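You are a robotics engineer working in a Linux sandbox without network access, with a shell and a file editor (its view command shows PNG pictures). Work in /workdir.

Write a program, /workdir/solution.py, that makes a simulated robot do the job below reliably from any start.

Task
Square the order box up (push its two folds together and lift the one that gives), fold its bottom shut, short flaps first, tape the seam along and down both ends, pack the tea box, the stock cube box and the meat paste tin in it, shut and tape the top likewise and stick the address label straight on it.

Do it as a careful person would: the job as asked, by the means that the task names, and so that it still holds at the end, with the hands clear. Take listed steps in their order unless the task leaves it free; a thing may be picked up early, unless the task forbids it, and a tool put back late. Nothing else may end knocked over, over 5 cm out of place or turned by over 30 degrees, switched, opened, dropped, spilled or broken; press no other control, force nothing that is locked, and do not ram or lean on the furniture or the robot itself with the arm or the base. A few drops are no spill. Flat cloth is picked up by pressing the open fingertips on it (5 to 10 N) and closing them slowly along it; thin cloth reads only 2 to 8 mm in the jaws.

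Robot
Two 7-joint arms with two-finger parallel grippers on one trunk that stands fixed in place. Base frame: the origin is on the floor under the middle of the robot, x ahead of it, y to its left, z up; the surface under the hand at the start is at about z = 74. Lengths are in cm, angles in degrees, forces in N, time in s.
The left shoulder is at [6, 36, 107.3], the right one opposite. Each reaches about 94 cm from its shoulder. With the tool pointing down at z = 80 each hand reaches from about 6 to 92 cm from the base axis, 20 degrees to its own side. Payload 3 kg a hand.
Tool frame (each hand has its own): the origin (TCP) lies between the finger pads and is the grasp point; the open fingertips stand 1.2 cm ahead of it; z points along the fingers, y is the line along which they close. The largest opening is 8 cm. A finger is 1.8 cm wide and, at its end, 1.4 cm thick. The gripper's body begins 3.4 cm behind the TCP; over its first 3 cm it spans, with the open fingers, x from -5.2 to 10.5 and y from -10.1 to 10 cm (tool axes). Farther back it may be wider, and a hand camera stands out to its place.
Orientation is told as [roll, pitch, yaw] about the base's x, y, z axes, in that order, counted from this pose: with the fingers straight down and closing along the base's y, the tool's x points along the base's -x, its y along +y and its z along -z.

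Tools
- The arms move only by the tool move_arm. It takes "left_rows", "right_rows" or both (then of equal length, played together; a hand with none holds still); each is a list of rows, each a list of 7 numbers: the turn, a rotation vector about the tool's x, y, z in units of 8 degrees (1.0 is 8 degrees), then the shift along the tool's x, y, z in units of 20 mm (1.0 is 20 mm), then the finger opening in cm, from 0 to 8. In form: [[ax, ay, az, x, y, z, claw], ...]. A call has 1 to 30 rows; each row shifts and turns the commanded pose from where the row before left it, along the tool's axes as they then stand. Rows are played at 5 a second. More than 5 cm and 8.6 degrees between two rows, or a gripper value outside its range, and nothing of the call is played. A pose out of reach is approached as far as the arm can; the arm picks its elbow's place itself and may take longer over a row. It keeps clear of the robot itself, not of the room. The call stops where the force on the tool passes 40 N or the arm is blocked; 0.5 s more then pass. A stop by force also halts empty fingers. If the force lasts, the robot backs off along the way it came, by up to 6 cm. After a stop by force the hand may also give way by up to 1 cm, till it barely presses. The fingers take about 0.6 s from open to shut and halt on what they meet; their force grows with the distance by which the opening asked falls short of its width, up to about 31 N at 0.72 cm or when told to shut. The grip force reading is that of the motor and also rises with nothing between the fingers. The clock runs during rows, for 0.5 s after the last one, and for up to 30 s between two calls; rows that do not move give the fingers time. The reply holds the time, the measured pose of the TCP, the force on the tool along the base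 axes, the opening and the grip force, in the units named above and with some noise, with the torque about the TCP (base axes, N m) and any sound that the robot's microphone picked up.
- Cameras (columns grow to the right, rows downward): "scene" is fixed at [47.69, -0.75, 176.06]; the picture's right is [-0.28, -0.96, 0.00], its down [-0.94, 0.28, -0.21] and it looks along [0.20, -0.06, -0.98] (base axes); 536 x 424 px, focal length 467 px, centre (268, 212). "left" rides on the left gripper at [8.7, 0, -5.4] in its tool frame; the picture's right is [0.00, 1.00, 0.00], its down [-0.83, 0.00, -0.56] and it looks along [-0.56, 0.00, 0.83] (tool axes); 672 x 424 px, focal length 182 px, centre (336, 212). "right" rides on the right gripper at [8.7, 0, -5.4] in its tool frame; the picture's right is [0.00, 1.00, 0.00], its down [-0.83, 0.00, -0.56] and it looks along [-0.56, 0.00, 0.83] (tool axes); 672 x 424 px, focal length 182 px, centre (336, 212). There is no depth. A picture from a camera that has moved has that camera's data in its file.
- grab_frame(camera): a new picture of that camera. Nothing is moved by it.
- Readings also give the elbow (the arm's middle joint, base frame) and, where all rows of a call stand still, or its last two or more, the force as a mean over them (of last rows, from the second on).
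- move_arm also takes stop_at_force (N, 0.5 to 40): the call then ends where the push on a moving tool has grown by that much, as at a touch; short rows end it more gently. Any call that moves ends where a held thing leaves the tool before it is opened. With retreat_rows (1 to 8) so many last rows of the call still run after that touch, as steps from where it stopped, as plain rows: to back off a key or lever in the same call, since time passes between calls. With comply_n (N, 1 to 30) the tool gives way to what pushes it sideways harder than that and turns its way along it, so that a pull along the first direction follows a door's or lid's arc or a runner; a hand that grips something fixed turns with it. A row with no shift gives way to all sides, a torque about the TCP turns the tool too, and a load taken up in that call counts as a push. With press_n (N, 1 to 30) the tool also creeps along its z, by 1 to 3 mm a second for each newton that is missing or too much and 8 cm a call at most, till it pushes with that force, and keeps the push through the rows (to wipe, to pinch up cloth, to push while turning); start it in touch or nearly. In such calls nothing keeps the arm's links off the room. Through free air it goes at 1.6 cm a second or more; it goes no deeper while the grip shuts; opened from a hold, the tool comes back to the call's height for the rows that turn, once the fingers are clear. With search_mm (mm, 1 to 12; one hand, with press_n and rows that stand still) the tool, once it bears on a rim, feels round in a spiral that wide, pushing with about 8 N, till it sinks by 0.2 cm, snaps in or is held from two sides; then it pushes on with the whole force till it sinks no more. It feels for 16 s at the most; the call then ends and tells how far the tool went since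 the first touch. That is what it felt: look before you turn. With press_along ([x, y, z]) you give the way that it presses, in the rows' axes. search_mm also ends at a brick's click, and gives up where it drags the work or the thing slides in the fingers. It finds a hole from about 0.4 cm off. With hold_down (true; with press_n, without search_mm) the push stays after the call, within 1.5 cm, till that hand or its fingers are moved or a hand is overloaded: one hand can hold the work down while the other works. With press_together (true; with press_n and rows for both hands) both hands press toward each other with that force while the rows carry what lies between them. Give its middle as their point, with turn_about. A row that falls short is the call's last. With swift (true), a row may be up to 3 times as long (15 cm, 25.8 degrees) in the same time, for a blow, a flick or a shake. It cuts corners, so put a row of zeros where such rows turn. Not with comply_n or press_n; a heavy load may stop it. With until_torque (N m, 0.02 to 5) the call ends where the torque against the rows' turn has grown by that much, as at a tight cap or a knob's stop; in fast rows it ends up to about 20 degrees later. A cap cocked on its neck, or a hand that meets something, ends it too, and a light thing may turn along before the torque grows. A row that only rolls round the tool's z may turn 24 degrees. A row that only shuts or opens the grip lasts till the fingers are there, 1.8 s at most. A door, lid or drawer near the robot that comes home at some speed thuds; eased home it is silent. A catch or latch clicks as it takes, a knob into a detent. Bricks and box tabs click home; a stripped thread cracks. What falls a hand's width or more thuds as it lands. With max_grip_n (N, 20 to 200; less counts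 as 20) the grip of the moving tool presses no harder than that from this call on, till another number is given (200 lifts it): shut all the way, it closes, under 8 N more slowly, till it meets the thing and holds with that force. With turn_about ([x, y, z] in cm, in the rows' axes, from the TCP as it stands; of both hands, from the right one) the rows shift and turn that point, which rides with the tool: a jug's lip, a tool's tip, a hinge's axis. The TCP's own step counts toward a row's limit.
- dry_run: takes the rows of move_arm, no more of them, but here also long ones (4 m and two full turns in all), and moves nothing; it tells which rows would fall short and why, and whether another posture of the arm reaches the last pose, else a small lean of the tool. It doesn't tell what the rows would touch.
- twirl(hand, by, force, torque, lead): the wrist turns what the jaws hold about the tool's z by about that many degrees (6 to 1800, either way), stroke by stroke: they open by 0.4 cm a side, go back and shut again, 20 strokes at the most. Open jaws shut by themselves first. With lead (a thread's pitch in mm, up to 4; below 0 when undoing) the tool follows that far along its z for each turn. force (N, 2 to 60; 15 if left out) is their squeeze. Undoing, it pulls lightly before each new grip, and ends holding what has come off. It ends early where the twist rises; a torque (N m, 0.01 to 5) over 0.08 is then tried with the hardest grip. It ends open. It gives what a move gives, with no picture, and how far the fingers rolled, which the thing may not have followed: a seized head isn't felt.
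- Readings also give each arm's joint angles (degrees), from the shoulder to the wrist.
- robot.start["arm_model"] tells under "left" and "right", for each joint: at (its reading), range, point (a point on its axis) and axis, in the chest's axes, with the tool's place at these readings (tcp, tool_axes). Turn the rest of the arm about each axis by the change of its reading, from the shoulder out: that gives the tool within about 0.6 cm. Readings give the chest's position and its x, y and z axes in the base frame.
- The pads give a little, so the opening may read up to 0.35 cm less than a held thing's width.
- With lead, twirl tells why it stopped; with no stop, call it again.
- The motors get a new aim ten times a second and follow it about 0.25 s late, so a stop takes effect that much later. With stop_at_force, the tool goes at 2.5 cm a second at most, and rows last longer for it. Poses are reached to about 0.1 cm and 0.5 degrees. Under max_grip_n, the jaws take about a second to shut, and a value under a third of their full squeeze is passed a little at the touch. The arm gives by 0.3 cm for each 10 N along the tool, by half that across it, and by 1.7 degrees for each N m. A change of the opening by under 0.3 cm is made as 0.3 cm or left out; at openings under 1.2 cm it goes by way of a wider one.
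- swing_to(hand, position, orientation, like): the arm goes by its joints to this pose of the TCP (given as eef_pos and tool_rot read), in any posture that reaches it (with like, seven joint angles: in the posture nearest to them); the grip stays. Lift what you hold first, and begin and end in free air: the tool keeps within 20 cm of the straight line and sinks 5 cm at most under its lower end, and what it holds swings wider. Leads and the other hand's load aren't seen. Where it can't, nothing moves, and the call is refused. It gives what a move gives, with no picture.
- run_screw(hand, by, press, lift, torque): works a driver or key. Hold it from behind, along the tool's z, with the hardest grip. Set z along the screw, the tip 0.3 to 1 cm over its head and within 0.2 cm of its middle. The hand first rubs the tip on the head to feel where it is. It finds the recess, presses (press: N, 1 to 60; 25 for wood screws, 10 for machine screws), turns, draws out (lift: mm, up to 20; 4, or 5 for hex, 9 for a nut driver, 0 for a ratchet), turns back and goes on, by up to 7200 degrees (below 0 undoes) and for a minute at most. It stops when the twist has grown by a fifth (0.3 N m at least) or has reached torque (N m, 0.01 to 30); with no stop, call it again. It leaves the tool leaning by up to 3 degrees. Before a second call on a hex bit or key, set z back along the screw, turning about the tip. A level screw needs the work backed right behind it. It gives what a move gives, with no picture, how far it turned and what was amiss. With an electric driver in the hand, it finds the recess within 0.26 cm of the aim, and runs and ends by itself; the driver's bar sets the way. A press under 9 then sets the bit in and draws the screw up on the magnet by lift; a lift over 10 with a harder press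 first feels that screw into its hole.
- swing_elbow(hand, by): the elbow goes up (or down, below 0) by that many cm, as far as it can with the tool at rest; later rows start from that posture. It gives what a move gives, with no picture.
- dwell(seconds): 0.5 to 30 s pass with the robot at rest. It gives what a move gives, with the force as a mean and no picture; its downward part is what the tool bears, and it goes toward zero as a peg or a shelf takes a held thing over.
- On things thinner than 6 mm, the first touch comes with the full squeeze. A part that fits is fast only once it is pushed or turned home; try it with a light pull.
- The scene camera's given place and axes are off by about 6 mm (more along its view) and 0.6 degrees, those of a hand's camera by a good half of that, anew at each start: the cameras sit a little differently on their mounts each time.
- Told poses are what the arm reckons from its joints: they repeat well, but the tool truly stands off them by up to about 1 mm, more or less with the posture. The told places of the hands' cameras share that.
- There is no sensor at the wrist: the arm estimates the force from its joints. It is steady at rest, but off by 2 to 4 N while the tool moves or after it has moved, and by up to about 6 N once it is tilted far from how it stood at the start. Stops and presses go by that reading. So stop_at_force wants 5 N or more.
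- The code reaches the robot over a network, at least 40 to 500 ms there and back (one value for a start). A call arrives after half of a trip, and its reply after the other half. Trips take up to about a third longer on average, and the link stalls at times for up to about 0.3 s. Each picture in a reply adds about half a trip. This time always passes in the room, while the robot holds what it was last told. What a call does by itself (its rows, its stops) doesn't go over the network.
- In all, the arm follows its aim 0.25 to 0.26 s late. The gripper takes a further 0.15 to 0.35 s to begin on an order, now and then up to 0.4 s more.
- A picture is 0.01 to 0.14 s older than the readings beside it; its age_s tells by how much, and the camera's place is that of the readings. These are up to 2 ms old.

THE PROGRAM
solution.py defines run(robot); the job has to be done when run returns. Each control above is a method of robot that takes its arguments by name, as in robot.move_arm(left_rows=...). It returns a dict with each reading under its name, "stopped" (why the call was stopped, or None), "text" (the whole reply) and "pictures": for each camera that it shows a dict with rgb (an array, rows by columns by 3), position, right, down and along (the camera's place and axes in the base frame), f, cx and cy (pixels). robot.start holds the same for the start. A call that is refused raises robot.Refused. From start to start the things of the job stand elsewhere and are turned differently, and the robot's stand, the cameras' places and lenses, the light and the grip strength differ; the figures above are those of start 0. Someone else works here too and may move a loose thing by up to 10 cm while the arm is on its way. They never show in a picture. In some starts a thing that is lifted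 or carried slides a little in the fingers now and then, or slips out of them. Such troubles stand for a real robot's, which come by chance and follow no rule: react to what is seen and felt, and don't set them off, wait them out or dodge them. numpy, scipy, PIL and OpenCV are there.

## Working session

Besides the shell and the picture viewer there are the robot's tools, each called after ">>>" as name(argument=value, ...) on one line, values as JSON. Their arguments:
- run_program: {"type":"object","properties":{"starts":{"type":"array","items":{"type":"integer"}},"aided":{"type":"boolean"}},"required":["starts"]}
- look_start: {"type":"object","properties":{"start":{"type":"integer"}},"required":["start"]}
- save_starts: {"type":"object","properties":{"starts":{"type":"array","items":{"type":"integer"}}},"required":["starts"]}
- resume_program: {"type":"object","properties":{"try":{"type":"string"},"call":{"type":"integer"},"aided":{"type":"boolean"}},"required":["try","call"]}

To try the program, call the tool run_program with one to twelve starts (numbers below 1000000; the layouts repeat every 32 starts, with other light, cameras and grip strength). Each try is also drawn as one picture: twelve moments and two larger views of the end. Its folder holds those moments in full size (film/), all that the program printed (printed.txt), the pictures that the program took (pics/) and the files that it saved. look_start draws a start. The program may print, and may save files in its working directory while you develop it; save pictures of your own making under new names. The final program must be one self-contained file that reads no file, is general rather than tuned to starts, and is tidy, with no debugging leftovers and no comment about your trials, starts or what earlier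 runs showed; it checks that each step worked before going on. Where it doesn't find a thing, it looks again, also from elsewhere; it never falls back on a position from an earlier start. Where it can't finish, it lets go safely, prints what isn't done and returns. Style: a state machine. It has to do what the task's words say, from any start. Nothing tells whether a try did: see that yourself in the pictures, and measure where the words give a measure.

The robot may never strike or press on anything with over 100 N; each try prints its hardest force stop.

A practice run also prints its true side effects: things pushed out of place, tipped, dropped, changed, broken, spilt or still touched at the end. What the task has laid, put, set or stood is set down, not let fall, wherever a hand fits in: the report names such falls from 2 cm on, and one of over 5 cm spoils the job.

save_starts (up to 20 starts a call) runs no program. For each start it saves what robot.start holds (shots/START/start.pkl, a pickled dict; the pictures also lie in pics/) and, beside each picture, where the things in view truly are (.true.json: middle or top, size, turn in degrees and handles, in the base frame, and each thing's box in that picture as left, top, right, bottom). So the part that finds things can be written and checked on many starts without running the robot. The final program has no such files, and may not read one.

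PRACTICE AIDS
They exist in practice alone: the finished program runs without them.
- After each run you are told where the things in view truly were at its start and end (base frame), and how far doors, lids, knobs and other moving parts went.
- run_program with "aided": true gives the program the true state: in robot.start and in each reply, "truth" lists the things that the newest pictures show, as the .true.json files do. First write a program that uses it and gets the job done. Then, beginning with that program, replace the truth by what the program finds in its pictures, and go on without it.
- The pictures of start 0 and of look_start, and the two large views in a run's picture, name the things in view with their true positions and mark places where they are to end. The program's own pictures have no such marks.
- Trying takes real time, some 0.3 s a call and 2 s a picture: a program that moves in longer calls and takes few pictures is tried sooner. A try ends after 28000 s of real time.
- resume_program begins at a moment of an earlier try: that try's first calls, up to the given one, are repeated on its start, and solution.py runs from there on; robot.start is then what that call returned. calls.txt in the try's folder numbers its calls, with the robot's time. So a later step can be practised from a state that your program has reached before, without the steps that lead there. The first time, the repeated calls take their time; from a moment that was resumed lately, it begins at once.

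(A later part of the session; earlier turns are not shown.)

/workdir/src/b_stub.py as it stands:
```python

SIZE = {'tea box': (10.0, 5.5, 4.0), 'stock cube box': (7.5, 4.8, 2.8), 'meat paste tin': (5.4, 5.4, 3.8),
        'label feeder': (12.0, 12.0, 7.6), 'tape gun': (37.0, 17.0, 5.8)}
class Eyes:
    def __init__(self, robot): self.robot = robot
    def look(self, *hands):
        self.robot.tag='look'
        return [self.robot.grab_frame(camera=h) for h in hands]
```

```bash
cd /workdir/src; cat a_base.py
```

```text
"""Erect, fill, tape and label the order box with two arms.

The job is a state machine (class Job). Each state looks with the hand cameras,
acts, checks the result and names the next state.

A pose is a pair (position, axes): the TCP in the base frame and a matrix whose
columns are the tool's x, y and z. Lengths are in cm, angles in degrees.
"""
from collections import Counter
from dataclasses import dataclass, replace
from functools import partial
from itertools import combinations, islice, product

import cv2
import numpy as np
from numpy.lib.stride_tricks import sliding_window_view
from scipy.ndimage import map_coordinates
from scipy.optimize import least_squares
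from scipy.spatial.transform import Rotation

X, Y, Z = np.eye(3)
TABLE = 74.0
SIDE = {'left': 1, 'right': -1}
SHOULDER = {hand: np.array([6.0, 36.0 * side, 107.3]) for hand, side in SIDE.items()}
TOOL_DOWN = np.diag([-1.0, 1.0, -1.0])
PLAIN_POSTURE = [0, -22, 10, 138, 0, 45, 15]

# The order box.
LENGTH, WIDTH, WALL, FLAP, BOARD = 24.0, 17.0, 10.1, 8.5, 0.35
HALF_LENGTH, HALF_WIDTH = LENGTH / 2 + BOARD, WIDTH / 2 + BOARD
TUBE = WALL + 2 * FLAP

# The tape gun: its roller in the tool frame of the hand that holds it.
ROLLER, ROLLER_RADIUS = np.array([-17.25, -3.3, 0.0]), 1.25
HANDLE_WIDTH, HANDLE_HEIGHT = 2.2, 2.9
TAIL = 6.1  # how far down each end of the box the roller goes
PLATE_OVERHANG = 2.4  # when the gun lies on its other side, its plate covers that much more of the handle


class Setback(Exception):
    """A step has not worked. The job goes on from the state back_to, or else tries the same one again."""

    def __init__(self, trouble, back_to=None):
        super().__init__(trouble)
        self.back_to = back_to


def check(condition, trouble, back_to=None):
    if not condition:
        raise Setback(trouble, back_to)


# ---------------------------------------------------------------- geometry

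def sind(angle):
    return np.sin(np.radians(angle))


def cosd(angle):
    return np.cos(np.radians(angle))


def unit(vector):
    return np.asarray(vector, float) / np.linalg.norm(vector)


def heading(angle):
    return np.array([cosd(angle), sind(angle), 0.0])


def bearing(vector):
    return np.degrees(np.arctan2(vector[1], vector[0]))


def wrap(angle, period=360):
    return (angle + period / 2) % period - period / 2


def rot(axis, angle):
    return Rotation.from_rotvec(unit(axis) * np.radians(angle)).as_matrix()


def axes(z, x):
    """Tool axes with the fingers along z and the camera's side toward x."""
    z = unit(z)
    x = unit(x - z * (x @ z))
    return np.column_stack([x, np.cross(z, x), z])


def placing(tool_point, point, tool_axes):
    """The pose that brings a point of the tool to a point of the room."""
    return point - tool_axes @ np.asarray(tool_point, float), tool_axes


def shifted(pose, shift):
    return pose[0] + shift, pose[1]


def turn_between(start, end):
    return Rotation.from_matrix(start.T @ end).as_rotvec()


@dataclass
class Spot:
    """A place on the table with a direction."""
    x: float
    y: float
    yaw: float
    fallen: bool = False  # what is there lies on another side than it should

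    @property
    def centre(self):
        return np.array([self.x, self.y, TABLE])

    @property
    def along(self):
        return heading(self.yaw)

    @property
    def across(self):
        return heading(self.yaw + 90)

    def point(self, along=0.0, across=0.0, up=0.0):
        return self.centre + along * self.along + across * self.across + up * Z

    def moved(self, along=0.0, across=0.0):
        return Spot(*self.point(along, across)[:2], self.yaw)

    def toward(self, other, share):
        return Spot(*np.array([1 - share, share]) @ [(spot.x, spot.y, spot.yaw) for spot in (self, other)])

    def distance(self, other):
        return np.hypot(self.x - other.x, self.y - other.y)


# ------------------------------------------------------------------ motion

class Arms:
    """Turns paths of poses into rows and keeps the latest readings."""

    def __init__(self, robot):
        self.robot = robot
        self.reading = robot.start
        self.claw = {hand: 8.0 for hand in SIDE}
        self.aim = {hand: self.pose(hand) for hand in SIDE}
        self.heard = ''

    def pose(self, hand):
        turn = Rotation.from_euler('xyz', self.reading[hand + '_tool_rot'], degrees=True)
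        return np.array(self.reading[hand + '_eef_pos'], float), turn.as_matrix() @ TOOL_DOWN

    def point(self, hand, tool_point):
        position, tool_axes = self.pose(hand)
        return position + tool_axes @ tool_point

    def force(self, hand):
        return np.array(self.reading[hand + '_wrist_force'], float)

    def squeeze(self, leftward):
        """How hard the two hands push toward each other."""
        return (self.force('left') - self.force('right')) @ leftward / 2

    def width(self, hand):
        return self.reading[hand + '_width']

    def grip_force(self, hand):
        return self.reading[hand + '_grasp_force']

    def sync(self, *hands):
        for hand in hands:
            self.aim[hand] = self.pose(hand)

    def rows(self, hand, poses):
        rows, (position, tool_axes) = [], self.aim[hand]
        for next_position, next_axes in poses:
            turn = np.degrees(turn_between(tool_axes, next_axes)) / 8
            shift = tool_axes.T @ (next_position - position) / 2
            rows.append([*turn.tolist(), *shift.tolist(), float(self.claw[hand])])
            position, tool_axes = next_position, next_axes
        return rows

    def subdivide(self, path, step, turn, pivot):
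        """One pose a row for each hand. The tool's point pivot goes in straight lines."""
        fine = {hand: [] for hand in path[0]}
        last = self.aim
        for poses in path:
            starts = {hand: last[hand][0] + last[hand][1] @ pivot for hand in fine}
            shifts = {hand: poses[hand][0] + poses[hand][1] @ pivot - starts[hand] for hand in fine}
            turns = {hand: turn_between(last[hand][1], poses[hand][1]) for hand in fine}
            count = int(np.ceil(max(max(np.linalg.norm(shifts[hand]) / step,
                                        np.degrees(np.linalg.norm(turns[hand])) / turn, 0.5)
                                    for hand in fine) - 1e-6))
            for hand, k in product(fine, np.arange(1, count + 1) / count):
                tool_axes = last[hand][1] @ Rotation.from_rotvec(k * turns[hand]).as_matrix()
                fine[hand].append(placing(pivot, starts[hand] + k * shifts[hand], tool_axes))
            last = poses
        return fine

    def move(self, path, step=4.5, turn=8.0, claw=None, pivot=np.zeros(3), **options):
        """Play a list of {hand: pose}, at most step cm and turn degrees a row. False if stopped."""
        fine = self.subdivide(path, step, turn, pivot)
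        if claw is not None:
            self.claw.update(dict.fromkeys(fine, claw))
        self.heard = ''
        for first in range(0, len(next(iter(fine.values()))), 30):
            part = {hand: poses[first:first + 30] for hand, poses in fine.items()}
            rows = {hand + '_rows': self.rows(hand, poses) for hand, poses in part.items()}
            self.reading = self.robot.move_arm(**rows, **options)
            self.heard += ' '.join(line for line in self.reading['text'].splitlines() if line.startswith('heard'))
            self.aim = {**self.aim, **{hand: poses[-1] for hand, poses in part.items()}}
            short = any(np.linalg.norm(self.pose(hand)[0] - self.aim[hand][0]) > 2.0 for hand in part)
            if self.reading['stopped'] or short:
                self.sync(*part)
                return False
        return True

    def go(self, hand, *poses, **options):
        return self.move([{hand: pose} for pose in poses], **options)

    def shift(self, shifts, **options):
        return self.move([{hand: shifted(self.aim[hand], by) for hand, by in shifts.items()}], **options)

    def travel(self, path, **options):
        """A move through free air, which has to arrive."""
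        self.sync(*path[0])
        check(self.move(path, **options), self.reading['stopped'] or 'an arm did not reach its place')
        if any(self.lags(hand) for hand in path[0]):
            self.sync(*path[0])
            self.move(path[-1:])

    def lags(self, hand):
        (position, tool_axes), aim = self.pose(hand), self.aim[hand]
        return np.linalg.norm(position - aim[0]) > 0.25 or np.linalg.norm(turn_between(tool_axes, aim[1])) > 0.015

    def swing(self, hand, pose):
        """Go to a pose by the joints, into the plain posture."""
        turn = Rotation.from_matrix(pose[1] @ TOOL_DOWN).as_euler('xyz', degrees=True)
        self.reading = self.robot.swing_to(hand=hand, position=pose[0].tolist(), orientation=turn.tolist(),
                                           like=PLAIN_POSTURE)
        self.sync(hand)

    def cruise(self, path, **options):
        """A move high above the work. An arm that has wound itself up on the way swings on to the last pose."""
        self.sync(*path[0])
        self.move(path, **options)
        check(not self.reading['stopped'], self.reading['stopped'])
        for hand, pose in path[-1].items():
            wound = np.abs(self.reading[hand + '_joint angles'][0:5:2]).max() > 75
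            if wound or np.linalg.norm(self.pose(hand)[0] - pose[0]) > 2:
                self.swing(hand, pose)

    def raise_elbow(self, hand):
        """Stand the forearm up over the wrist, where it keeps off what is beside the hand."""
        self.reading = self.robot.swing_elbow(hand=hand, by=20)

    def grip(self, hand, opening, **options):
        self.go(hand, self.aim[hand], self.aim[hand], claw=opening, **options)
        return self.width(hand)

    def bear_down(self, hand, force, unloaded):
        """From a touch, or nearly, press down until the hand bears that force more than unloaded. False if it never does."""
        for _ in range(7):
            missing = force - (self.force(hand) - unloaded)[2]
            if missing < 2:
                return True
            self.shift({hand: -min(missing / 40, 0.3) * Z})
        return False
```

```bash
cd /workdir; ls; cat mk.py; cat src/b_vision.py
```

```text
c_job_old.py
cal.py
cal2.py
chk.py
chk2.py
col.py
crop.py
data.py
e.py
e0.py
e_square.py
ed.py
ev.py
ev1.py
ev2.py
ev3.py
ev4.py
ev5.py
goods.py
inhand.py
k1.py
k2.py
k3.py
k4.py
k5.py
k6.py
k7.py
k8.py
kin.py
lay.py
lib0.py
lib1.py
mk.py
mont.py
pics
pl.sh
rect.py
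runs
shots
solution.py
src
st1.py
start0
tab.py
tab2.py
tgun.py
v
vis.py
wall.py
zoom.py
import sys,argparse,base64,glob,os
p=argparse.ArgumentParser(); p.add_argument('-r',nargs=2); p.add_argument('--stop',default=''); p.add_argument('--final',action='store_true'); p.add_argument('--see',action='store_true'); p.add_argument('--go',action='store_true'); p.add_argument('-j',action='store_true'); p.add_argument('-e')
a=p.parse_args(); S='/workdir/src/'
vis='b_vision.py' if os.path.exists(S+'b_vision.py') else 'b_stub.py'
s=''.join(open(S+f).read() for f in ('a_base.py',vis,'c_job.py'))
if not a.final:
    R=''
    if a.r:
        d="/workdir/runs/"+a.r[0]; R=base64.b64encode(open(f'{d}/state_{a.r[1]}.pkl','rb').read()).decode(); print(d,a.r[1])
    s+=f"\nRESUME={R!r}; STOP={a.stop.split(',')!r}; TRUE={not a.see}; HALT={not a.go}; JOINTS={a.j}\n"+open(S+'d_dev.py').read()
    if a.e: s+=open(a.e).read()
open('/workdir/solution.py','w').write(s); compile(s,'solution.py','exec')


# ------------------------------------------------------------------ models
# A model is a list of convex faces in the frame of its Spot: along, across, up.

def rectangle(length, width, along=0.0, across=0.0):
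    return np.array([(1, 1), (-1, 1), (-1, -1), (1, -1)]) * (length / 2, width / 2) + (along, across)


def circle(radius, along=0.0, across=0.0):
    return np.array([(along + radius * cosd(a), across + radius * sind(a)) for a in range(0, 360, 18)])


def sheet(outline, height):
    return np.column_stack([outline, np.full(len(outline), height)])


def prism(outline, low, high):
    bottom, top = sheet(outline, low), sheet(outline, high)
    return [top] + [np.array([bottom[k - 1], bottom[k], top[k], top[k - 1]]) for k in range(len(top))]


def section(shear):
    """The corners of the box, seen along its tube."""
    signs = rectangle(2, 2)
    return signs @ [[LENGTH / 2 + BOARD * sind(shear), 0], [HALF_WIDTH * cosd(shear), WIDTH / 2 * sind(shear) + BOARD]]


def flaps(rim, angles, outward=Z):
    """The flaps on a rim, counted left, near, right, far. At 0 they go on from the walls, at 90 they are shut."""
    faces = []
    for start, end, angle in zip(rim, np.roll(rim, -1, axis=0), angles):
        edge = unit(end - start)
        hinge = np.array([start + 0.5 * edge, end - 0.5 * edge]) + BOARD * sind(angle) * outward
        faces.append(np.vstack([hinge, hinge[::-1] + FLAP * (outward * cosd(angle) + np.cross(Z, edge) * sind(angle))]))
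    return faces


def lying_tube(shear):
    corners = section(shear)
    faces = prism(corners, -WALL / 2, WALL / 2)[1:]
    for end in (-1, 1):
        faces += flaps(sheet(corners, end * WALL / 2), np.zeros(4), end * Z)
    return [face[:, (2, 0, 1)] * (1, -1, 1) + corners[0, 1] * Z for face in faces]


def standing_box(deck, shear, *flap_angles):
    faces = prism(section(shear), 0, deck - BOARD)
    return faces + flaps(faces[0], flap_angles)


FLAP_ANGLES = {'open': (0, 0, 0, 0), 'short flaps shut': (0, 90, 0, 90), 'long flaps ajar': (45, 90, 45, 90),
               'shut': (90, 90, 90, 90)}

GOODS = {'tea box': (10.0, 5.5, 4.0), 'stock cube box': (7.5, 4.8, 2.8), 'meat paste tin': (5.4, 5.4, 3.8)}

HANDLE = prism(rectangle(12.8, 2.0, -5.55), 1.6, 4.3)

# For each thing on the table: its colour, the parts that have that colour and the ways it is turned at first.
# The gun's Spot is where the jaws take it.
LOOKS = {
    'tea box': ('green', prism(rectangle(10.0, 5.5), 0, 4.0), range(0, 180, 20)),
    'stock cube box': ('orange', prism(rectangle(7.5, 4.8), 0, 2.8), range(0, 180, 20)),
    'meat paste tin': ('gold', [sheet(circle(2.7), 3.8)], [0]),
    'tape gun': ('red', HANDLE + [sheet(circle(3.6, 6.85, 2.75), 5.4)], range(-48, 49, 8)),
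    'label feeder': ('dark', prism(rectangle(11.0, 12.0), 0, 7.3), range(-36, 37, 18)),
}
# The same for things that have fallen on another side, with all the ways they can be turned.
FALLEN_LOOKS = {
    'tea box': ('green', prism(rectangle(10.0, 4.0), 0, 5.5), range(0, 180, 20)),
    'stock cube box': ('orange', prism(rectangle(7.5, 2.8), 0, 4.8), range(0, 180, 20)),
    'tape gun': ('red', prism(rectangle(11.6, 2.0, -6.15), 1.6, 4.3) + [sheet(circle(3.6, 6.85, -2.75)[12:19], 5.2)],
                 range(-144, 216, 8)),
}
LABEL_PAPER = [sheet(rectangle(9.8, 7.6, -0.8), 0)]
FEEDER_HEIGHT = 7.5

# The room that each takes up, in blocks of length, width, height, along and across.
BLOCKS = {
    **{name: [(*size, 0, 0)] for name, size in GOODS.items()},
    'tape gun': [(13, 2.4, 4.4, -5.5, 0), (10.6, 10.6, 5.8, 6.9, 2.7), (10, 6, 5.6, 14, -1.5)],
    'label feeder': [(11.2, 12, 7.7, 0, 0), (3.2, 7.8, 7.7, -7, 0)],
}


# ------------------------------------------------------------------ vision

def ramp(value, zero, one):
    return np.clip((value - zero) / (one - zero), 0, 1)


class View:
    """The part of a hand camera's picture that is clear of the fingers."""

    ROWS = 262
    # Hue, its tolerance, and the strengths at which a colour begins and is full.
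    HUES = {'card': (55, 25, 0.06, 0.3), 'orange': (55, 20, 0.3, 0.55), 'gold': (85, 15, 0.08, 0.25),
            'green': (160, 25, 0.06, 0.25), 'red': (4, 18, 0.25, 0.6)}

    def __init__(self, hand, picture):
        self.hand = hand
        self.told = np.array(picture['position']), np.column_stack([picture[key] for key in ('right', 'down', 'along')])
        self.position, self.axes = self.told
        self.focal, self.centre = picture['f'], np.array([picture['cx'], picture['cy']]) - 0.5
        rgb = np.asarray(picture['rgb'], np.uint8)
        self.grey = cv2.cvtColor(rgb[:self.ROWS], cv2.COLOR_RGB2GRAY)
        # Colours are taken relative to the grey things in view, starting from the gripper's body.
        logs = np.log(cv2.GaussianBlur(rgb.astype(np.float32), (0, 0), 0.8) + 6)
        chroma, light = -np.diff(logs, axis=2), logs.mean(axis=2)
        neutral = np.linalg.norm(chroma - np.median(chroma[-30:], axis=(0, 1)), axis=2) < 0.1
        chroma = (chroma - np.median(chroma[neutral], axis=0))[:self.ROWS]
        self.light = (light - np.median(light[neutral]))[:self.ROWS]
        self.hue = np.degrees(np.arctan2(chroma[..., 1], chroma[..., 0]))
        self.strength = np.linalg.norm(chroma, axis=2)
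        self.maps = {}

    def correct(self, error):
        """Allow for the camera's seat on its mount: a shift and a turn in its own axes."""
        position, camera_axes = self.told
        self.position = position + camera_axes @ error[:3]
        self.axes = camera_axes @ Rotation.from_rotvec(error[3:], degrees=True).as_matrix()
        return self

    def project(self, points):
        local = (points - self.position) @ self.axes
        return self.centre + self.focal * local[..., :2] / np.maximum(local[..., 2:], 0.5)

    def colour_map(self, colour):
        """From 0 to 1, how much each pixel has that colour. Print is filled in."""
        if colour not in self.maps:
            if colour in self.HUES:
                hue, tolerance, faint, full = self.HUES[colour]
                share = ramp(np.abs(wrap(self.hue - hue)), tolerance + 8, tolerance) * ramp(self.strength, faint, full)
            else:
                share = ramp(self.strength, 0.28, 0.16) * ramp(self.light, *{'dark': (-0.3, -0.6), 'white': (-0.1, 0.25)}[colour])
            size = 3 if colour in ('card', 'red', 'dark') else 7
            self.maps[colour] = cv2.morphologyEx(share.astype(np.float32), cv2.MORPH_CLOSE, np.ones((size, size)))
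        return self.maps[colour]

    @staticmethod
    def sample(image, pixels, outside=0.0):
        return map_coordinates(image, [pixels[..., 1], pixels[..., 0]], order=1, cval=outside, output=float)

    def share(self, colour, points):
        return self.sample(self.colour_map(colour), self.project(points))

    def outline(self, faces, points, tangents):
        """Which points on the edges lie on the outline of the faces, and its outward normals there."""
        silhouette = np.zeros(np.add(self.grey.shape, 400), np.uint8)
        for face in faces:
            corners = np.clip(self.project(face) + 200, -9000, 9000)
            cv2.fillConvexPoly(silhouette, np.round(corners * 8).astype(np.int32), 1, shift=3)
        pixels = self.project(points)
        normals = (self.project(points + 0.05 * tangents) - pixels) @ [[0, 1], [-1, 0]]
        normals /= np.linalg.norm(normals, axis=1, keepdims=True) + 1e-9
        behind, ahead = (self.sample(silhouette, pixels + 200 + side * 2 * normals) for side in (-1, 1))
        chosen = np.flatnonzero(np.abs(behind - ahead) > 0.9)
        return chosen, pixels[chosen], (normals * np.sign(behind - ahead)[:, None])[chosen]

    def edges(self, colour, pixels, normals, reach):
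        """How far along each normal the colour ends; nan where it does not."""
        steps = np.arange(-reach - 2.5, reach + 2.51, 0.25)
        profiles = self.sample(self.colour_map(colour), pixels[:, None] + steps[:, None] * normals[:, None], np.nan)
        weights = np.sin(np.linspace(0, 2 * np.pi, 21))
        drops = np.nan_to_num(sliding_window_view(profiles, 21, axis=1) @ weights / weights[:10].sum())
        offsets = steps[10:-10]
        best = np.argmax(drops - 0.15 * np.abs(offsets) / reach, axis=1)
        return np.where(drops.max(axis=1, initial=0) > 0.3, offsets[best], np.nan)

    def features(self):
        """Rays in the camera's axes to the picture's key points, and their descriptors."""
        points, descriptors = cv2.SIFT_create(contrastThreshold=0.02, enable_precise_upscale=True).detectAndCompute(self.grey, None)
        rays = sheet((np.array([point.pt for point in points]) - self.centre) / self.focal, 1)
        return (rays / np.linalg.norm(rays, axis=1, keepdims=True),
                np.sqrt(descriptors / descriptors.sum(axis=1, keepdims=True)))


def ray_gaps(first, second, first_rays, second_rays):
    """By what angle, in radians, rays from two views miss each other."""
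    base = unit(second.position - first.position)
    first_rays, second_rays = first_rays @ first.axes.T, second_rays @ second.axes.T
    first_normals, second_normals = np.cross(base, first_rays), np.cross(base, second_rays)
    return ((first_normals * second_rays).sum(axis=-1)
            / np.sqrt((first_normals ** 2).sum(axis=-1) + (second_normals ** 2).sum(axis=-1)))


def search(views, colour, faces, spots, height):
    """The likeliest of the spots, best first: the model has its colour there and its surroundings have not."""
    inside = np.vstack([face.mean(axis=0) + 0.8 * (np.vstack([face, (face + np.roll(face, 1, axis=0)) / 2]) - face.mean(axis=0))
                        for face in faces] + [face.mean(axis=0) for face in faces])
    low, high = inside.min(axis=0), inside.max(axis=0)
    ring = sheet((low + high)[:2] / 2 + circle(1.0) * (0.7 * (high - low)[:2] + 2), (low + high)[2] / 2)
    merits = []
    for part in np.array_split(spots, len(spots) // 1500 + 1):
        turns = Rotation.from_euler('z', part[:, 2:], degrees=True).as_matrix()
        points = np.vstack([inside, ring]) @ turns.transpose(0, 2, 1) + sheet(part[:, :2], TABLE + height)[:, None]
        shares = sum(view.share(colour, points) for view in views)
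        merits.extend(shares[:, :len(inside)].mean(axis=1) - 0.6 * shares[:, len(inside):].mean(axis=1))
    merits = np.array(merits)
    while merits.max() > 0.15:
        best = spots[np.argmax(merits)]
        merits[np.linalg.norm((spots - best) * (1, 1, 0.03), axis=1) < 4] = 0
        yield best


def fit(views, colour, model, guess, height):
    """Move x, y, yaw and the model's own angles until its outline lies on the colour's edges.

    Returns them with the share of the outline that does, in each view.
    """
    def placed(values):
        turn = rot(Z, values[2])
        return [face @ turn.T + (values[0], values[1], TABLE + height) for face in model(*values[3:])]

    def sides(values):
        faces = placed(values)
        starts = np.vstack(faces)
        return starts, np.vstack([np.roll(face, -1, axis=0) for face in faces]) - starts

    def edge_points(values):
        starts, spans = sides(values)
        return starts[owners] + fractions[:, None] * spans[owners]

    def misses(values):
        points = edge_points(values)
        return np.concatenate([((view.project(points[chosen]) - targets) * normals).sum(axis=1)
                               for view, chosen, targets, normals in matches] + [(values - guess)[2:] / 15])

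    values = guess = np.array(guess, float)
    counts = np.ceil(np.linalg.norm(sides(values)[1], axis=1) / 0.9).astype(int)
    owners = np.repeat(np.arange(len(counts)), counts)
    fractions = np.concatenate([(np.arange(count) + 0.5) / count for count in counts])
    for reach in (14, 9, 6, 4, 3, 2):
        matches, support = [], []
        for view in views:
            chosen, pixels, normals = view.outline(placed(values), edge_points(values), sides(values)[1][owners])
            offsets = view.edges(colour, pixels, normals, reach)
            seen = np.isfinite(offsets)
            matches.append((view, chosen[seen], (pixels + offsets[:, None] * normals)[seen], normals[seen]))
            in_picture = np.isfinite(view.sample(view.light, pixels, np.nan))
            support.append(np.sum(np.abs(offsets[seen]) < reach) / max(in_picture.sum(), len(chosen) / 2, 1))
        values = least_squares(misses, values, bounds=(guess - 20, guess + 20), loss='cauchy', f_scale=reach / 3, max_nfev=8).x
    return values, np.array(support)


def locate(views, colour, model, spots, angles=(), height=0.0, tries=8):
    """The best fit from among the spots, and its support in each view."""
    fits = [((0, 0, 0), np.zeros(len(views)))]
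    for spot in islice(search(views, colour, model(*angles), spots, height), tries):
        fits.append(fit(views, colour, model, [*spot, *angles], height))
        if fits[-1][1].mean() > 0.8:
            break
    values, support = max(fits, key=lambda found: found[1].max() + found[1].mean())
    return Spot(*values[:3]), support


def grid(xs, ys, yaws):
    return np.array(list(product(xs, ys, yaws)), float)


def around(spot, span, turn):
    offsets = np.arange(-span, span + 0.1, 1.5)
    return grid(spot.x + offsets, spot.y + offsets, spot.yaw + np.arange(-turn, turn + 1, 10))


def see_box(views, shapes, yaw, deck):
    """Which of the shapes the box has and where it is, or None. The first shape has the benefit of the doubt."""
    models = {'flat': (partial(lying_tube, 2), ()), 'lying': (lying_tube, (63,)),
              **{shape: (partial(standing_box, deck), (90, *angles)) for shape, angles in FLAP_ANGLES.items()}}
    spots = grid(np.arange(48, 87, 2), np.arange(-40, 21, 2), yaw + np.arange(-25, 26, 10))
    fits = {shape: locate(views, 'card', models[shape][0], spots, models[shape][1], tries=2) for shape in shapes}
    shape = max(fits, key=lambda shape: fits[shape][1].mean() + 0.08 * (shape == shapes[0]))
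    spot, support = fits[shape]
    return (shape, replace(spot, yaw=wrap(spot.yaw + 35, 180) - 35)) if support.mean() > 0.55 else None


def see_thing(views, name, height=0.0, near=None, sure=0.68, anyhow=False):
    """Where the thing is, or None. With anyhow it may have fallen, else it lies as it did."""
    def attempt(fallen):
        colour, faces, yaws = (FALLEN_LOOKS if fallen else LOOKS)[name]
        if anyhow:
            yaws = FALLEN_LOOKS[name][2]
        elif near and name == 'tape gun':
            yaws = near.yaw + np.array(yaws)
        places = around(near, 12, 0) if near else grid(np.arange(42, 97, 1.5), np.arange(-76, 53, 1.5), [0])
        spots = np.vstack([places * (1, 1, 0) + (0, 0, yaw) for yaw in yaws])
        spot, support = locate(views, colour, lambda: faces, spots, height=height)
        return replace(spot, fallen=fallen), support.max()

    anyhow = anyhow and name in FALLEN_LOOKS
    spot, support = max(map(attempt, (False, True) if anyhow else (bool(near and near.fallen),)),
                        key=lambda found: found[1] - 0.05 * found[0].fallen)
    return spot if support > sure else None


def see_gun_slip(views, pose):
    """How the gun has shifted and turned in the jaws of the hand at that pose, in its tool frame, or None."""
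    # It can only move in the plane of the pads, so that plane takes the table's place.
    plane = pose[1][:, (0, 2, 1)] * (-1, 1, 1)
    for view in views:
        view.position, view.axes = (view.position - pose[0]) @ plane + TABLE * Z, plane.T @ view.axes
    handle = [(face - HANDLE_HEIGHT * Z)[:, (0, 2, 1)] * (1, -1, 1) for face in HANDLE]
    spot, support = locate(views, 'red', lambda: handle, grid((-1, 0, 1), (-1, 0, 1), range(-20, 25, 4)))
    return (np.array([-spot.x, 0, spot.y]), rot(Y, spot.yaw)) if support.max() > 0.5 else None


def see_label(views, near, height):
    spot, support = locate(views, 'white', lambda: LABEL_PAPER, around(near, 7.5, 30), height=height)
    return spot if support.max() > 0.7 else None


def see_tape(views, box, deck):
    """Whether tape covers both sides of the seam and runs down the near end."""
    def covered(points, beside):
        def strength(view, across):
            return view.sample(view.strength, view.project(points + across * box.across), np.nan)
        return max(np.mean(np.minimum(strength(view, -0.6), strength(view, 0.6))
                           > np.fmin(strength(view, -beside), strength(view, beside)) + 0.08) for view in views)
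    return (covered(np.array([box.point(along, 0, deck) for along in range(-11, 12)]), 6) > 0.85
            and covered(np.array([box.point(-HALF_LENGTH, 0, deck - down) for down in (1, 1.5, 2, 2.5, 3)]), 6) > 0.7)


class Cameras:
    """The two hand cameras."""

    def __init__(self, robot):
        self.robot = robot
        self.errors = {hand: np.zeros(6) for hand in SIDE}

    def look(self, *hands):
        return [View(hand, self.robot.grab_frame(camera=hand)['pictures'][hand]).correct(self.errors[hand])
                for hand in hands]

    def calibrate(self, views):
        """Find how the cameras sit on their mounts, from points that several views share."""
        matches = []
        for (first, (rays, looks)), (second, (other_rays, other_looks)) in combinations(
                [(view, view.features()) for view in views], 2):
            likeness = looks @ other_looks.T * (np.abs(ray_gaps(first, second, rays[:, None], other_rays)) < 0.03)
            partners = likeness.argmax(axis=1)
            second_best, best = np.sort(likeness, axis=1)[:, -2:].T
            sure = ((likeness.argmax(axis=0)[partners] == np.arange(len(rays)))
                    & (best > 0.88) & (1 - best < 0.55 * (1 - second_best)))
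            matches.append((first, second, rays[sure], other_rays[partners[sure]]))

        def misses(errors):
            self.errors = dict(zip(SIDE, errors.reshape(2, 6)))
            for view in views:
                view.correct(self.errors[view.hand])
            return np.concatenate([views[0].focal * ray_gaps(*match) for match in matches] + [0.6 * errors])

        errors = np.zeros(12)
        for scale in (2, 0.8, 0.3):
            errors = least_squares(misses, errors, loss='cauchy', f_scale=scale).x
        misses(errors)
```

```bash
cd /workdir; sed -n 1,480p src/c_job.py
```

```text
# --------------------------------------------------------------- clearance

def wrist_of(pose):
    return pose[0] - 20.7 * pose[1][:, 2]


def hand_outline(hand, pose, opening):
    """Points on the outside of a gripper and of the wrist's housing, which faces the elbow."""
    body = product((-2.2, 2.2), np.linspace(-10, 10, 9), (-3.4, -10))
    block = product((-5.2,), (-1.5, 1.5), (-4.6, -8))
    camera = product((6, 8, 10.5), (-1.5, 1.5), (-4.6, -7.5))
    fingers = product((-0.9, 0.9), np.outer((-1, 1), (opening / 2, opening / 2 + 1.4)).ravel(), (1.2,))
    gripper = np.vstack([*body, *block, *camera, *fingers, sheet(circle(5), -14), sheet(circle(5), -20)])
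    housing = np.vstack([sheet(circle(5.5, 8.8), side) for side in (-5, 2, 9.5)])[:, (0, 2, 1)]
    wrist_axes = axes(pose[1][:, 2], (SHOULDER[hand] - wrist_of(pose)) / 2 + 22 * Z)
    return np.vstack([pose[0] + gripper @ pose[1].T, wrist_of(pose) + housing @ wrist_axes.T])


def footprint(spot, length, width):
    return np.array([spot.point(a * length / 2, b * width / 2, 1) for a, b in product(np.linspace(-1, 1, 5), repeat=2)])


def clearance(points, spot, blocks):
    """How far the points keep from blocks that stand on the table; below 0 inside one."""
    blocks = np.array(blocks, float)
    local = (np.atleast_2d(points) - spot.centre) @ np.column_stack([spot.along, spot.across, Z])
    excess = np.abs(local[:, None] - sheet(blocks[:, 3:], 0)) - blocks[:, :3] * (0.5, 0.5, 1)
    return np.min(np.linalg.norm(np.maximum(excess, 0), axis=2) + np.minimum(excess.max(axis=2), 0))


def spare_reach(hand, pose):
    """How much farther the arm could stretch."""
    offset = (SHOULDER[hand] - wrist_of(pose)) @ pose[1]
    return 70.5 - np.hypot(offset[2], np.linalg.norm(offset[:2]) - 8.8)


def pointing_down(swing, tilt=0.0):
    """Tool axes with the camera swung round from the robot's side and lowered by tilt."""
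    return rot(Z, swing) @ TOOL_DOWN @ rot(Y, -tilt)


# --------------------------------------------------------------------- job

@dataclass(frozen=True)
class Clamp:
    """Both hands' fingertips against opposite walls of the box. They slide if they lean much."""
    spot: Spot      # under the point between the hands
    half: float     # from that point to the walls
    height: float
    rolls: tuple    # of the left and the right hand, from the camera pointing up
    gap: float = 0.0
    turn: float = 0.0

    TIP = np.array([0.9, 0.0, 1.2])
    LEAN = 12

    def but(self, **changes):
        return replace(self, **changes)

    def poses(self, *gaps):
        across, poses = self.spot.across, {}
        for (hand, side), roll, gap in zip(SIDE.items(), self.rolls, gaps or [self.gap] * 2):
            tool_axes = rot(across, roll + self.turn) @ axes(-side * across * cosd(self.LEAN) - Z * sind(self.LEAN), Z)
            poses[hand] = placing(self.TIP, self.spot.point(0, side * (self.half + gap), self.height), tool_axes)
        return poses


@dataclass(frozen=True)
class Stowage:
    """How one of the goods is held and where it goes on the floor of the box."""
    hand: str           # its camera points to the long wall on its own side
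    place: tuple        # the middle of the thing, along and across the box
    overhang: float     # how far that lies from the TCP toward the camera
    grip_height: float  # the TCP above its underside
    tilt: float = 0.0   # of the hand alone, toward its camera
    lean: float = 0.0   # of hand and thing, away from the robot
    spare: float = 0.0  # left under it, so that the fingers keep off its neighbour


# The hand all but fills the box, and the short flaps sweep its ends when they are
# creased. So the goods go in near the middle, the lowest first.
STOWAGE = {
    'stock cube box': Stowage('right', (-3.8, -0.1), 2.3, 2.1, lean=20.0),
    'meat paste tin': Stowage('right', (1.45, 5.2), -0.7, 3.3, tilt=16.0),
    'tea box': Stowage('left', (2.05, -3.1), -0.45, 3.7, lean=-8.0, spare=0.7),
}

# Where the left hand goes to calibrate its camera (x, y, height, swing, tilt); the right one mirrors it.
SURVEY = [(50, 24, 29, 0, 40), (62, 38, 30, 25, 5), (66, 26, 28, -30, -5), (68, 32, 30, -85, 15), (60, 30, 30, -45, 25),
          (58, 20, 38, 10, 5)]

# Where the hands go to look at the work: x, to either side of the box, height and tilt.
VIEWPOINTS = [(49, 22, 39, 20), (56, 34, 38, 12), (44, 17, 44, 22)]

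# The shapes that the box goes through, each with the state that takes it on from there.
STAGES = {'flat': 'square', 'lying': 'stand_on_end', 'open': 'fold_short_flaps', 'short flaps shut': 'fold_long_flaps',
          'long flaps ajar': 'tape', 'shut': 'inspect_tape'}

OPEN_BOX = (2 * HALF_LENGTH, 2 * HALF_WIDTH, WALL + 2 * BOARD + FLAP, 0, 0)
NO_SLIP = np.zeros(3), np.eye(3)

STEPS = ['square the box up', 'fold the bottom shut', 'tape the bottom', 'pack the goods',
         'fold the top shut', 'tape the top', 'stick the label on']


class Job:
    """The state machine. Each state is a method that returns the next one."""

    VISITS = 7  # to one state, at one stage of the job

    def __init__(self, robot):
        self.arms = Arms(robot)
        self.cameras = Cameras(robot)
        self.box = Spot(65, -8, 0)  # until it has been seen: in front of the robot
        self.blank = None           # where it lay flat: that much of the table is free
        self.bench = None           # where it is worked on
        self.things = {}
        self.bumps = Counter()      # how often a hand has met something on its way to each
        self.handled = set()        # the things that have been in the jaws
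        self.gun_home = None
        self.gun_slip = NO_SLIP     # how the gun has shifted and turned in the jaws
        self.upright = False
        self.packed = set()
        self.done = set()

    def run(self, state='calibrate'):
        visits = Counter()
        while state and visits[state, self.end, len(self.packed)] < self.VISITS:
            visits[state, self.end, len(self.packed)] += 1
            try:
                state = self.step(state)
            except (Setback, self.arms.robot.Refused) as trouble:
                print(f'{state}: {trouble}')
                self.withdraw()
                state = getattr(trouble, 'back_to', None) or state
        missing = [step for step in STEPS if step not in self.done]
        print('Not done: ' + ', '.join(missing) if missing else 'The order is packed, taped and labelled.')

    def step(self, state):
        return getattr(self, state)()

    def withdraw(self):
        """Let go and take the hands up. A state puts down what it carries before it fails."""
        for hand in SIDE:
            self.arms.sync(hand)
            self.arms.grip(hand, min(self.arms.width(hand) + 1.5, 8))
        self.rise(self.deck + 15)

    def rise(self, height, *hands):
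        """Lift the hands straight up to at least that height over the table."""
        hands = hands or SIDE
        self.arms.sync(*hands)
        self.arms.shift({hand: max(0, TABLE + height - self.arms.aim[hand][0][2]) * Z for hand in hands})

    # ---- what is where

    @property
    def end(self):
        """The end of the box that is up."""
        return 'top' if self.upright else 'bottom'

    @property
    def deck(self):
        """The height of that end when it is shut."""
        return 10.64 if self.upright else 18.87

    def seek(self, what, see):
        """Look with both hands, from one viewpoint after another, until see finds it in the views."""
        for x, aside, up, tilt in VIEWPOINTS:
            self.arms.cruise([{hand: (np.array([x, self.box.y + side * aside, TABLE + up]), pointing_down(0, tilt))
                               for hand, side in SIDE.items()}], claw=8)
            found = see(self.cameras.look(*SIDE))
            if found:
                return found
        raise Setback(f'the {what} is not to be seen')

    def find_box(self, shape, *others):
        """Look at the box and at what is round it. If it has one of the other shapes, go to the state for that."""
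        def see(views):
            for name, spot in self.things.items():
                self.things[name] = see_thing(views, name, near=spot) or spot
            return next(filter(None, (see_box(views, (shape, *others), self.box.yaw + turn, self.deck)
                                      for turn in (0, -60, 60))), None)

        seen, self.box = self.seek('box', see)
        check(seen == shape, f'the box is not as expected ({seen})', back_to=STAGES[seen])
        return self.box

    def check_box_stayed(self, shape):
        """A last look from where the hands are."""
        found = see_box(self.cameras.look(*SIDE), [shape], self.box.yaw, self.deck)
        check(not found or found[1].distance(self.box) < 1.5, 'the box has been moved')

    def find_thing(self, name):
        self.things[name] = self.seek(name, partial(see_thing, name=name, anyhow=name in self.handled))
        return self.things[name]

    def look_closely(self, hand, name):
        """Whether the thing has stayed where it was seen."""
        before = self.things[name]
        found = see_thing(self.cameras.look(hand), name, near=before, sure=0.45)
        check(found, f'the {name} is not where it was')
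        self.things[name] = found
        return found.distance(before) < 1.5

    def room(self, points, *ignored):
        """How far the points keep from the things on the table."""
        return min((clearance(points, spot, BLOCKS[name]) for name, spot in self.things.items() if name not in ignored),
                   default=np.inf)

    def room_by_box(self, points, *ignored, box=None):
        return min(self.room(points, *ignored), clearance(points, box or self.box, [OPEN_BOX]) - 1)

    # ---- getting to know the table

    def calibrate(self):
        views = []
        for x, y, up, swing, tilt in SURVEY:
            self.arms.travel([{hand: (np.array([x, side * y - 4, TABLE + up]), pointing_down(side * swing, tilt))
                               for hand, side in SIDE.items()}], claw=8)
            views += self.cameras.look(*SIDE)
        self.cameras.calibrate(views)
        return 'survey'

    def survey(self):
        self.blank = self.find_box('flat')
        for name in LOOKS:
            self.find_thing(name)
        return 'square'

    # ---- squaring the box up

    @staticmethod
    def tube_clamp(tube):
        """The two pairs of fingertips stand at an angle, so only a square tube fits between them."""
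        return Clamp(tube.moved(-1.2), HALF_LENGTH, 12.0, rolls=(-55, -25))

    def choose_rest(self, blank):
        """Where to slide the blank while it is opened, so that both hands can get at the tube."""
        def merit(spot):
            tube = spot.moved(0, -6.5)
            poses = self.tube_clamp(tube).but(height=10.7).poses(2, 5)
            room = min(self.room(hand_outline(hand, pose, 4.5)) for hand, pose in poses.items())
            reach = min(spare_reach(hand, pose) for hand, pose in poses.items())
            return (min(room - 1.2, 0) + 0.3 * min(reach - 9, 0) + 0.5 * min(self.room(footprint(tube, TUBE, 32)), 0)
                    - 0.08 * spot.distance(blank) - 0.04 * abs(spot.yaw - blank.yaw))

        return max((replace(blank.moved(0, shift), yaw=blank.yaw + turn)
                    for shift, turn in product(range(0, 7, 2), range(-16, 17, 4))), key=merit)

    def choose_hold(self, blank):
        """Where along the folds to push, and how far to the right the left hand has to go to stand up clear of the feeder."""
        for away, hold in product(range(0, 9, 2), (0, -2)):
            pose = blank.point(hold, 22.5 - away, 1.5), axes(-Z, blank.across)
            if self.room(hand_outline('left', pose, 4), *GOODS) > 1 and (hold or spare_reach('left', pose) > 6 + away):
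                break
        return hold, away

    def square(self):
        """Push the folds together, lift the one that gives and bend it well past upright."""
        arms, blank = self.arms, self.find_box('flat', 'lying')
        rest, (hold, away) = self.choose_rest(blank), self.choose_hold(blank)

        def hands(shear, squeeze, lift=0.0, roll=None, lean=0.0, shift=0.0):
            """Finger sides at both folds. Sheared far over, the tube rolls on its lower edge."""
            spot = blank.toward(rest, ramp(shear, 25, 80))
            u, v = spot.along, spot.across
            if roll is None:
                roll = ramp(shear, 40, 80) * bearing((LENGTH + WIDTH * cosd(shear), WIDTH * sind(shear)))
                lean = max(0, shear - roll - 42)
                if away:  # the left hand leans in at first, and is later lifted over the feeder
                    lean -= 22 * ramp(shear, 21, 17)
                    shift = away * np.interp(shear, (14, 17, 25, 80), (0, 1, 1, 0))
                    lift += np.interp(shear, (21, 25, 60, 80), (0, 3, 3, 0))
            left = LENGTH * (v * cosd(roll) + Z * sind(roll))
            right = WIDTH * (-v * cosd(shear - roll) + Z * sind(shear - roll))
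            edge = spot.point(hold, -shift - (left + right) @ v / 2, BOARD + lift)
            gap = 0.25 * ramp(shear, 2, 90) - squeeze
            steep = shear - roll - lean
            dodge = max(0, 4.3 * sind(steep) - 5.8 * cosd(steep)) / sind(shear - roll)
            return {'left': placing((-0.9, 0, 1.2), edge + left + (gap + dodge) * v, rot(u, -lean) @ axes(-Z, v)),
                    'right': placing((-0.9, 0, 1.0), edge + right - gap * v, axes(-Z, -v))}

        arms.travel([hands(2, 0, 22), hands(2, 2, 15)], claw=4 + hold / 2)
        self.check_box_stayed('flat')

        # Coming down inside the folds and moving out nudges aside what lies too near them.
        arms.travel([hands(2, 2, 5)])
        check(arms.move([hands(2, 2, 1), hands(2, -0.8, 1), hands(2, -0.8)], step=0.5, stop_at_force=12),
              'the fingers met something on their way to the folds')
        unloaded = arms.squeeze(blank.across)
        arms.move([hands(2, 0.4), hands(7, 0.4), hands(7, 0.9)], step=0.2)
        check(arms.squeeze(blank.across) - unloaded > 6, 'the fingers found no folds to push')
        shears = [10, 14, 17, 21, *np.linspace(25, 131, 19)]
        check(arms.move([hands(shear, np.interp(shear, (7, 25), (0.9, 0.4))) for shear in shears], step=0.8),
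              'the blank jammed')
        arms.move([hands(120, 0.4), hands(110, 0.4), hands(103, 0.4, roll=30, lean=31, shift=1),
                   hands(98, 0.4, roll=20, lean=36, shift=2), hands(92, 0.4, roll=10, lean=30, shift=3),
                   hands(86, 0.4, roll=4, lean=20, shift=3), hands(80, 0.4, roll=0, lean=10, shift=3)], step=1.2)
        arms.move([hands(80, -2, roll=0, lean=10, shift=3), hands(80, -3, 3, roll=0, shift=3)], step=0.5)
        arms.shift({'left': 14 * Z, 'right': 2 * Z - 3 * rest.across})
        self.rise(26)
        self.box = rest.moved(0, -6.5)
        return 'stand_on_end'

    def benches(self):
        """Places for the box, about where the blank lay."""
        xs = np.maximum(np.arange(60, 68), self.blank.x - 11)
        return [Spot(x, y, -12) for x, y in product(xs, np.arange(min(self.blank.y - 12, -8), max(self.blank.y + 12, -6)))]

    def choose_bench(self):
        """The roomiest of them that is far enough out for the right arm to tape the near end."""
        def merit(spot):
            room = min(self.room(spot.centre) - 17.5, self.room(spot.centre, *GOODS, 'tape gun') - 21)
            return min(room, 0) + 0.1 * min(room, 4) - 0.05 * abs(spot.y + 8) - 0.1 * abs(spot.x - 62)

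        return max((spot for spot in self.benches() if np.linalg.norm((spot.centre - SHOULDER['right'])[:2]) > 61.5), key=merit)

    def tighten(self, clamp, unloaded):
        """Close both hands on the box until they hold it."""
        while True:
            self.arms.move([clamp.poses()], step=0.4)
            missing = 11 - (self.arms.squeeze(clamp.spot.across) - unloaded)
            if missing < 1.5:
                return clamp
            clamp = clamp.but(gap=clamp.gap - min(missing / 35, 0.3))
            check(clamp.gap > -1.4, 'the hands found no box between them')

    def quarter_turn(self, clamp, unloaded, spot, height):
        """Lift the box, turn its near side up, set it down and let go. Returns the open clamp."""
        arms = self.arms
        way = [clamp.but(spot=clamp.spot.toward(spot, turn / 90), height=22, turn=turn) for turn in range(0, 91, 15)]
        turned = arms.move([held.poses() for held in way], step=1.5)
        above, clamp = (way[-1], way[-1].but(height=height + 0.1)) if turned else (way[0], clamp)
        arms.move([above.poses(), clamp.but(height=clamp.height + 3).poses()], step=1.5)
        held = arms.squeeze(spot.across) - unloaded > 3
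        arms.move([clamp.poses(), clamp.poses(), clamp.poses(2, 2)], step=0.4)
        check(turned and held, 'the box was not turned')
        return clamp.but(gap=2)

    def leave(self, clamp):
        self.arms.move([clamp.but(height=clamp.height + 6, gap=3).poses(), clamp.but(height=34, gap=8).poses()])

    def stand_on_end(self):
        """Clamp the tube between the hands and stand it up with its bottom flaps on top."""
        arms, tube = self.arms, self.find_box('lying', 'flat', 'open')
        self.bench = self.choose_bench()
        clamp = self.tube_clamp(tube)
        hold, low = clamp.height, clamp.but(height=clamp.height - 1.3)
        arms.travel([clamp.but(height=29).poses(3, 6)], claw=4.5)
        check(arms.move([low.poses(2, 5)], step=2), 'a hand met something beside the tube')
        unloaded = arms.squeeze(tube.across)
        arms.move([low.poses(0.3, 2), clamp.but(height=hold - 0.4).poses(0, 0.8), clamp.poses(-0.2, -0.2)], step=0.4)
        clamp = self.tighten(clamp.but(height=hold + 0.3, gap=-0.4), unloaded)
        clamp = self.tighten(clamp.but(height=hold + 1.5), unloaded)
        spot = Spot(self.bench.x + hold - HALF_WIDTH, self.bench.y, 0)
        self.leave(self.quarter_turn(clamp, unloaded, spot, TUBE / 2 + clamp.spot.distance(tube)))
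        self.box = replace(self.bench, yaw=-90)
        return 'fold_short_flaps'

    # ---- folding an end shut

    def slide_box(self, goal, *shapes):
        """Look at the box. Unless it stands at the goal, take it by a long flap and slide it there."""
        arms, start = self.arms, self.find_box(*shapes)
        if start.distance(goal) < 2.5 and abs(start.yaw - goal.yaw) < 6:
            return start

        def pinch(share, up=0.0):
            spot = start.toward(goal, share)
            return (spot.point(0, -(WIDTH + BOARD) / 2, self.deck + FLAP - 2.3 + up),
                    pointing_down(spot.yaw + (180 if min(start.yaw, goal.yaw) < -55 else 0)))

        arms.travel([{'right': pinch(0, 8)}], claw=5)
        check(arms.go('right', pinch(0), step=2), 'the hand came down on the box')
        check(0.15 < arms.grip('right', 0, max_grip_n=200) < 0.8, 'the jaws missed the flap')
        check(arms.go('right', *map(pinch, np.linspace(0, 1, 13)[1:]), step=1.5), 'the box met something')
        arms.grip('right', 4)
        arms.go('right', pinch(1, 8))
        arms.travel([{'right': pinch(0.3, 12)}])
        self.box = goal
        box = self.find_box(*shapes)
        check(box.distance(goal) < 3 and abs(box.yaw - goal.yaw) < 7, 'the box did not follow the hand')
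        return box

    def fold_short_flaps(self):
        """Bend both short flaps far into the box, so that they spring back only to level."""
        arms, hinge = self.arms, self.deck - 0.62
        if self.upright:
            box = self.slide_box(replace(self.bench, yaw=-38), 'open', 'short flaps shut')
        else:
            box = self.find_box('open', 'lying', 'short flaps shut')
            self.done.add('square the box up')

        def hands(angle, radius, gap=0.0, up=0.0):
            poses = {}
            for hand, side in SIDE.items():
                out = -side * box.along
                aside = side * box.across if box.yaw > -55 else -box.across
                tool_axes = rot(np.cross(Z, out), -15 * ramp(angle, 50, 0)) @ axes(-Z, aside * cosd(28) + out * sind(28))
                inner = -np.sign(tool_axes[:, 1] @ out)
                tip = (0.9 * ramp(angle, 70, 100), inner * (5.4 - 1.4 * ramp(angle, 70, 100)), 1.2)
                flap, face = Z * cosd(angle) - out * sind(angle), out * cosd(angle) + Z * sind(angle)
                point = box.point(up=hinge + up) + LENGTH / 2 * out + 2 * aside + radius * flap + (BOARD + gap) * face
                poses[hand] = placing(tip, point, tool_axes)
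            return poses

        def fold(angles):
            return [hands(angle, np.interp(angle, (0, 90, 128, 135), (7, 5, 4, 3.8))) for angle in angles]

        arms.travel([hands(0, 7, 1.8, 5)], claw=8)
        check(arms.move([hands(0, 7, 1.8)], step=0.5, stop_at_force=10), 'a finger came down on a flap')
        check(arms.move(fold(range(0, 121, 10)), step=1), 'the short flaps jammed')
        for angle in range(130, 171, 10):
            if not arms.move(fold((angle - 5, angle)), step=0.4, stop_at_force=14):
                break
        arms.move([dict(arms.aim)] * 10)
        arms.move([hands(back, 4.2) for back in range(angle - 20, 69, -10)], step=1)
        self.rise(self.deck + 14)
        return 'fold_long_flaps'

    def on_long_flap(self, hand, angle, gap=0.0, up=0.0):
        """The fingertips against the outside of the long flap on the hand's own side."""
        out = SIDE[hand] * self.box.across
        flap, face = Z * cosd(angle) - out * sind(angle), out * cosd(angle) + Z * sind(angle)
        point = (self.box.point(0, SIDE[hand] * WIDTH / 2, self.deck - 0.27 + up)
                 + max(3.75, 6 - angle / 40) * flap + (BOARD + gap) * face)
        return placing((np.interp(angle, (55, 75), (-0.9, 0.9)), 0, 1.2), point, rot(np.cross(Z, out), 25) @ axes(-Z, out))

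    def fold_long_flaps(self):
        arms = self.arms
        self.slide_box(self.bench, 'short flaps shut', 'open', 'long flaps ajar')

        def hands(angle, gap=0.0, up=0.0):
            return {hand: self.on_long_flap(hand, angle, gap, up) for hand in SIDE}

        arms.travel([hands(0, 3, 8)], claw=5)
        arms.move([hands(0, 1.5)], step=2)
        if not arms.move([hands(angle) for angle in range(0, 61, 10)], step=1, stop_at_force=15):
            arms.move([hands(0, 1.5), hands(0, 3, 10)], step=2)
            self.fold_over_short_flap()
        arms.move([hands(angle) for angle in (70, 80, 90, 98)], step=1)
        arms.move([hands(angle) for angle in range(80, 19, -10)], step=1)
        arms.move([hands(20, 3, 10)])
        return 'tape'

    def fold_over_short_flap(self):
        """Where the goods kept the near short flap from being creased flat, it blocks the long ones.

        The left hand lays its fingers on it and steadies the box while the right hand starts its flap.
        """
        arms, box, flap = self.arms, self.box, self.on_long_flap

        def holding(back, up, lean=58):
            return placing((0.9, 0, -1.3), box.point(-HALF_LENGTH - back, 0, self.deck - 0.3 + up),
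                           rot(box.across, -lean) @ axes(-Z, -box.along))

        arms.travel([{'left': holding(4, 16, 20)}, {'left': holding(1, 8)}, {'left': holding(0, 4)}], claw=3)
        unloaded = arms.force('left')
        arms.go('left', holding(0, -0.3), step=0.5, stop_at_force=14)
        arms.bear_down('left', 18, unloaded)
        arms.go('right', flap('right', 0, 1.5), step=2)
        check(arms.go('right', *[flap('right', angle) for angle in range(0, 61, 10)], step=1, stop_at_force=20),
              'the right long flap jammed')
        arms.go('left', holding(0, 1), holding(5, 3), holding(6, 16, 20), step=2)
        arms.travel([{'left': flap('left', 0, 8, 12)}, {'left': flap('left', 0, 3, 8)}], claw=5)
        arms.go('left', flap('left', 0, 1.5), step=2)
        check(arms.move([{'left': flap('left', angle), 'right': flap('right', 60 + angle / 6)} for angle in range(0, 61, 10)],
                        step=1, stop_at_force=20), 'the left long flap jammed')

    # ---- taping

    def tape(self):
        self.find_thing('tape gun')
        self.find_box('long flaps ajar', 'short flaps shut', 'shut')
        self.done.add(f'fold the {self.end} shut')
        self.lay_strip()
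        return 'inspect_tape'
```

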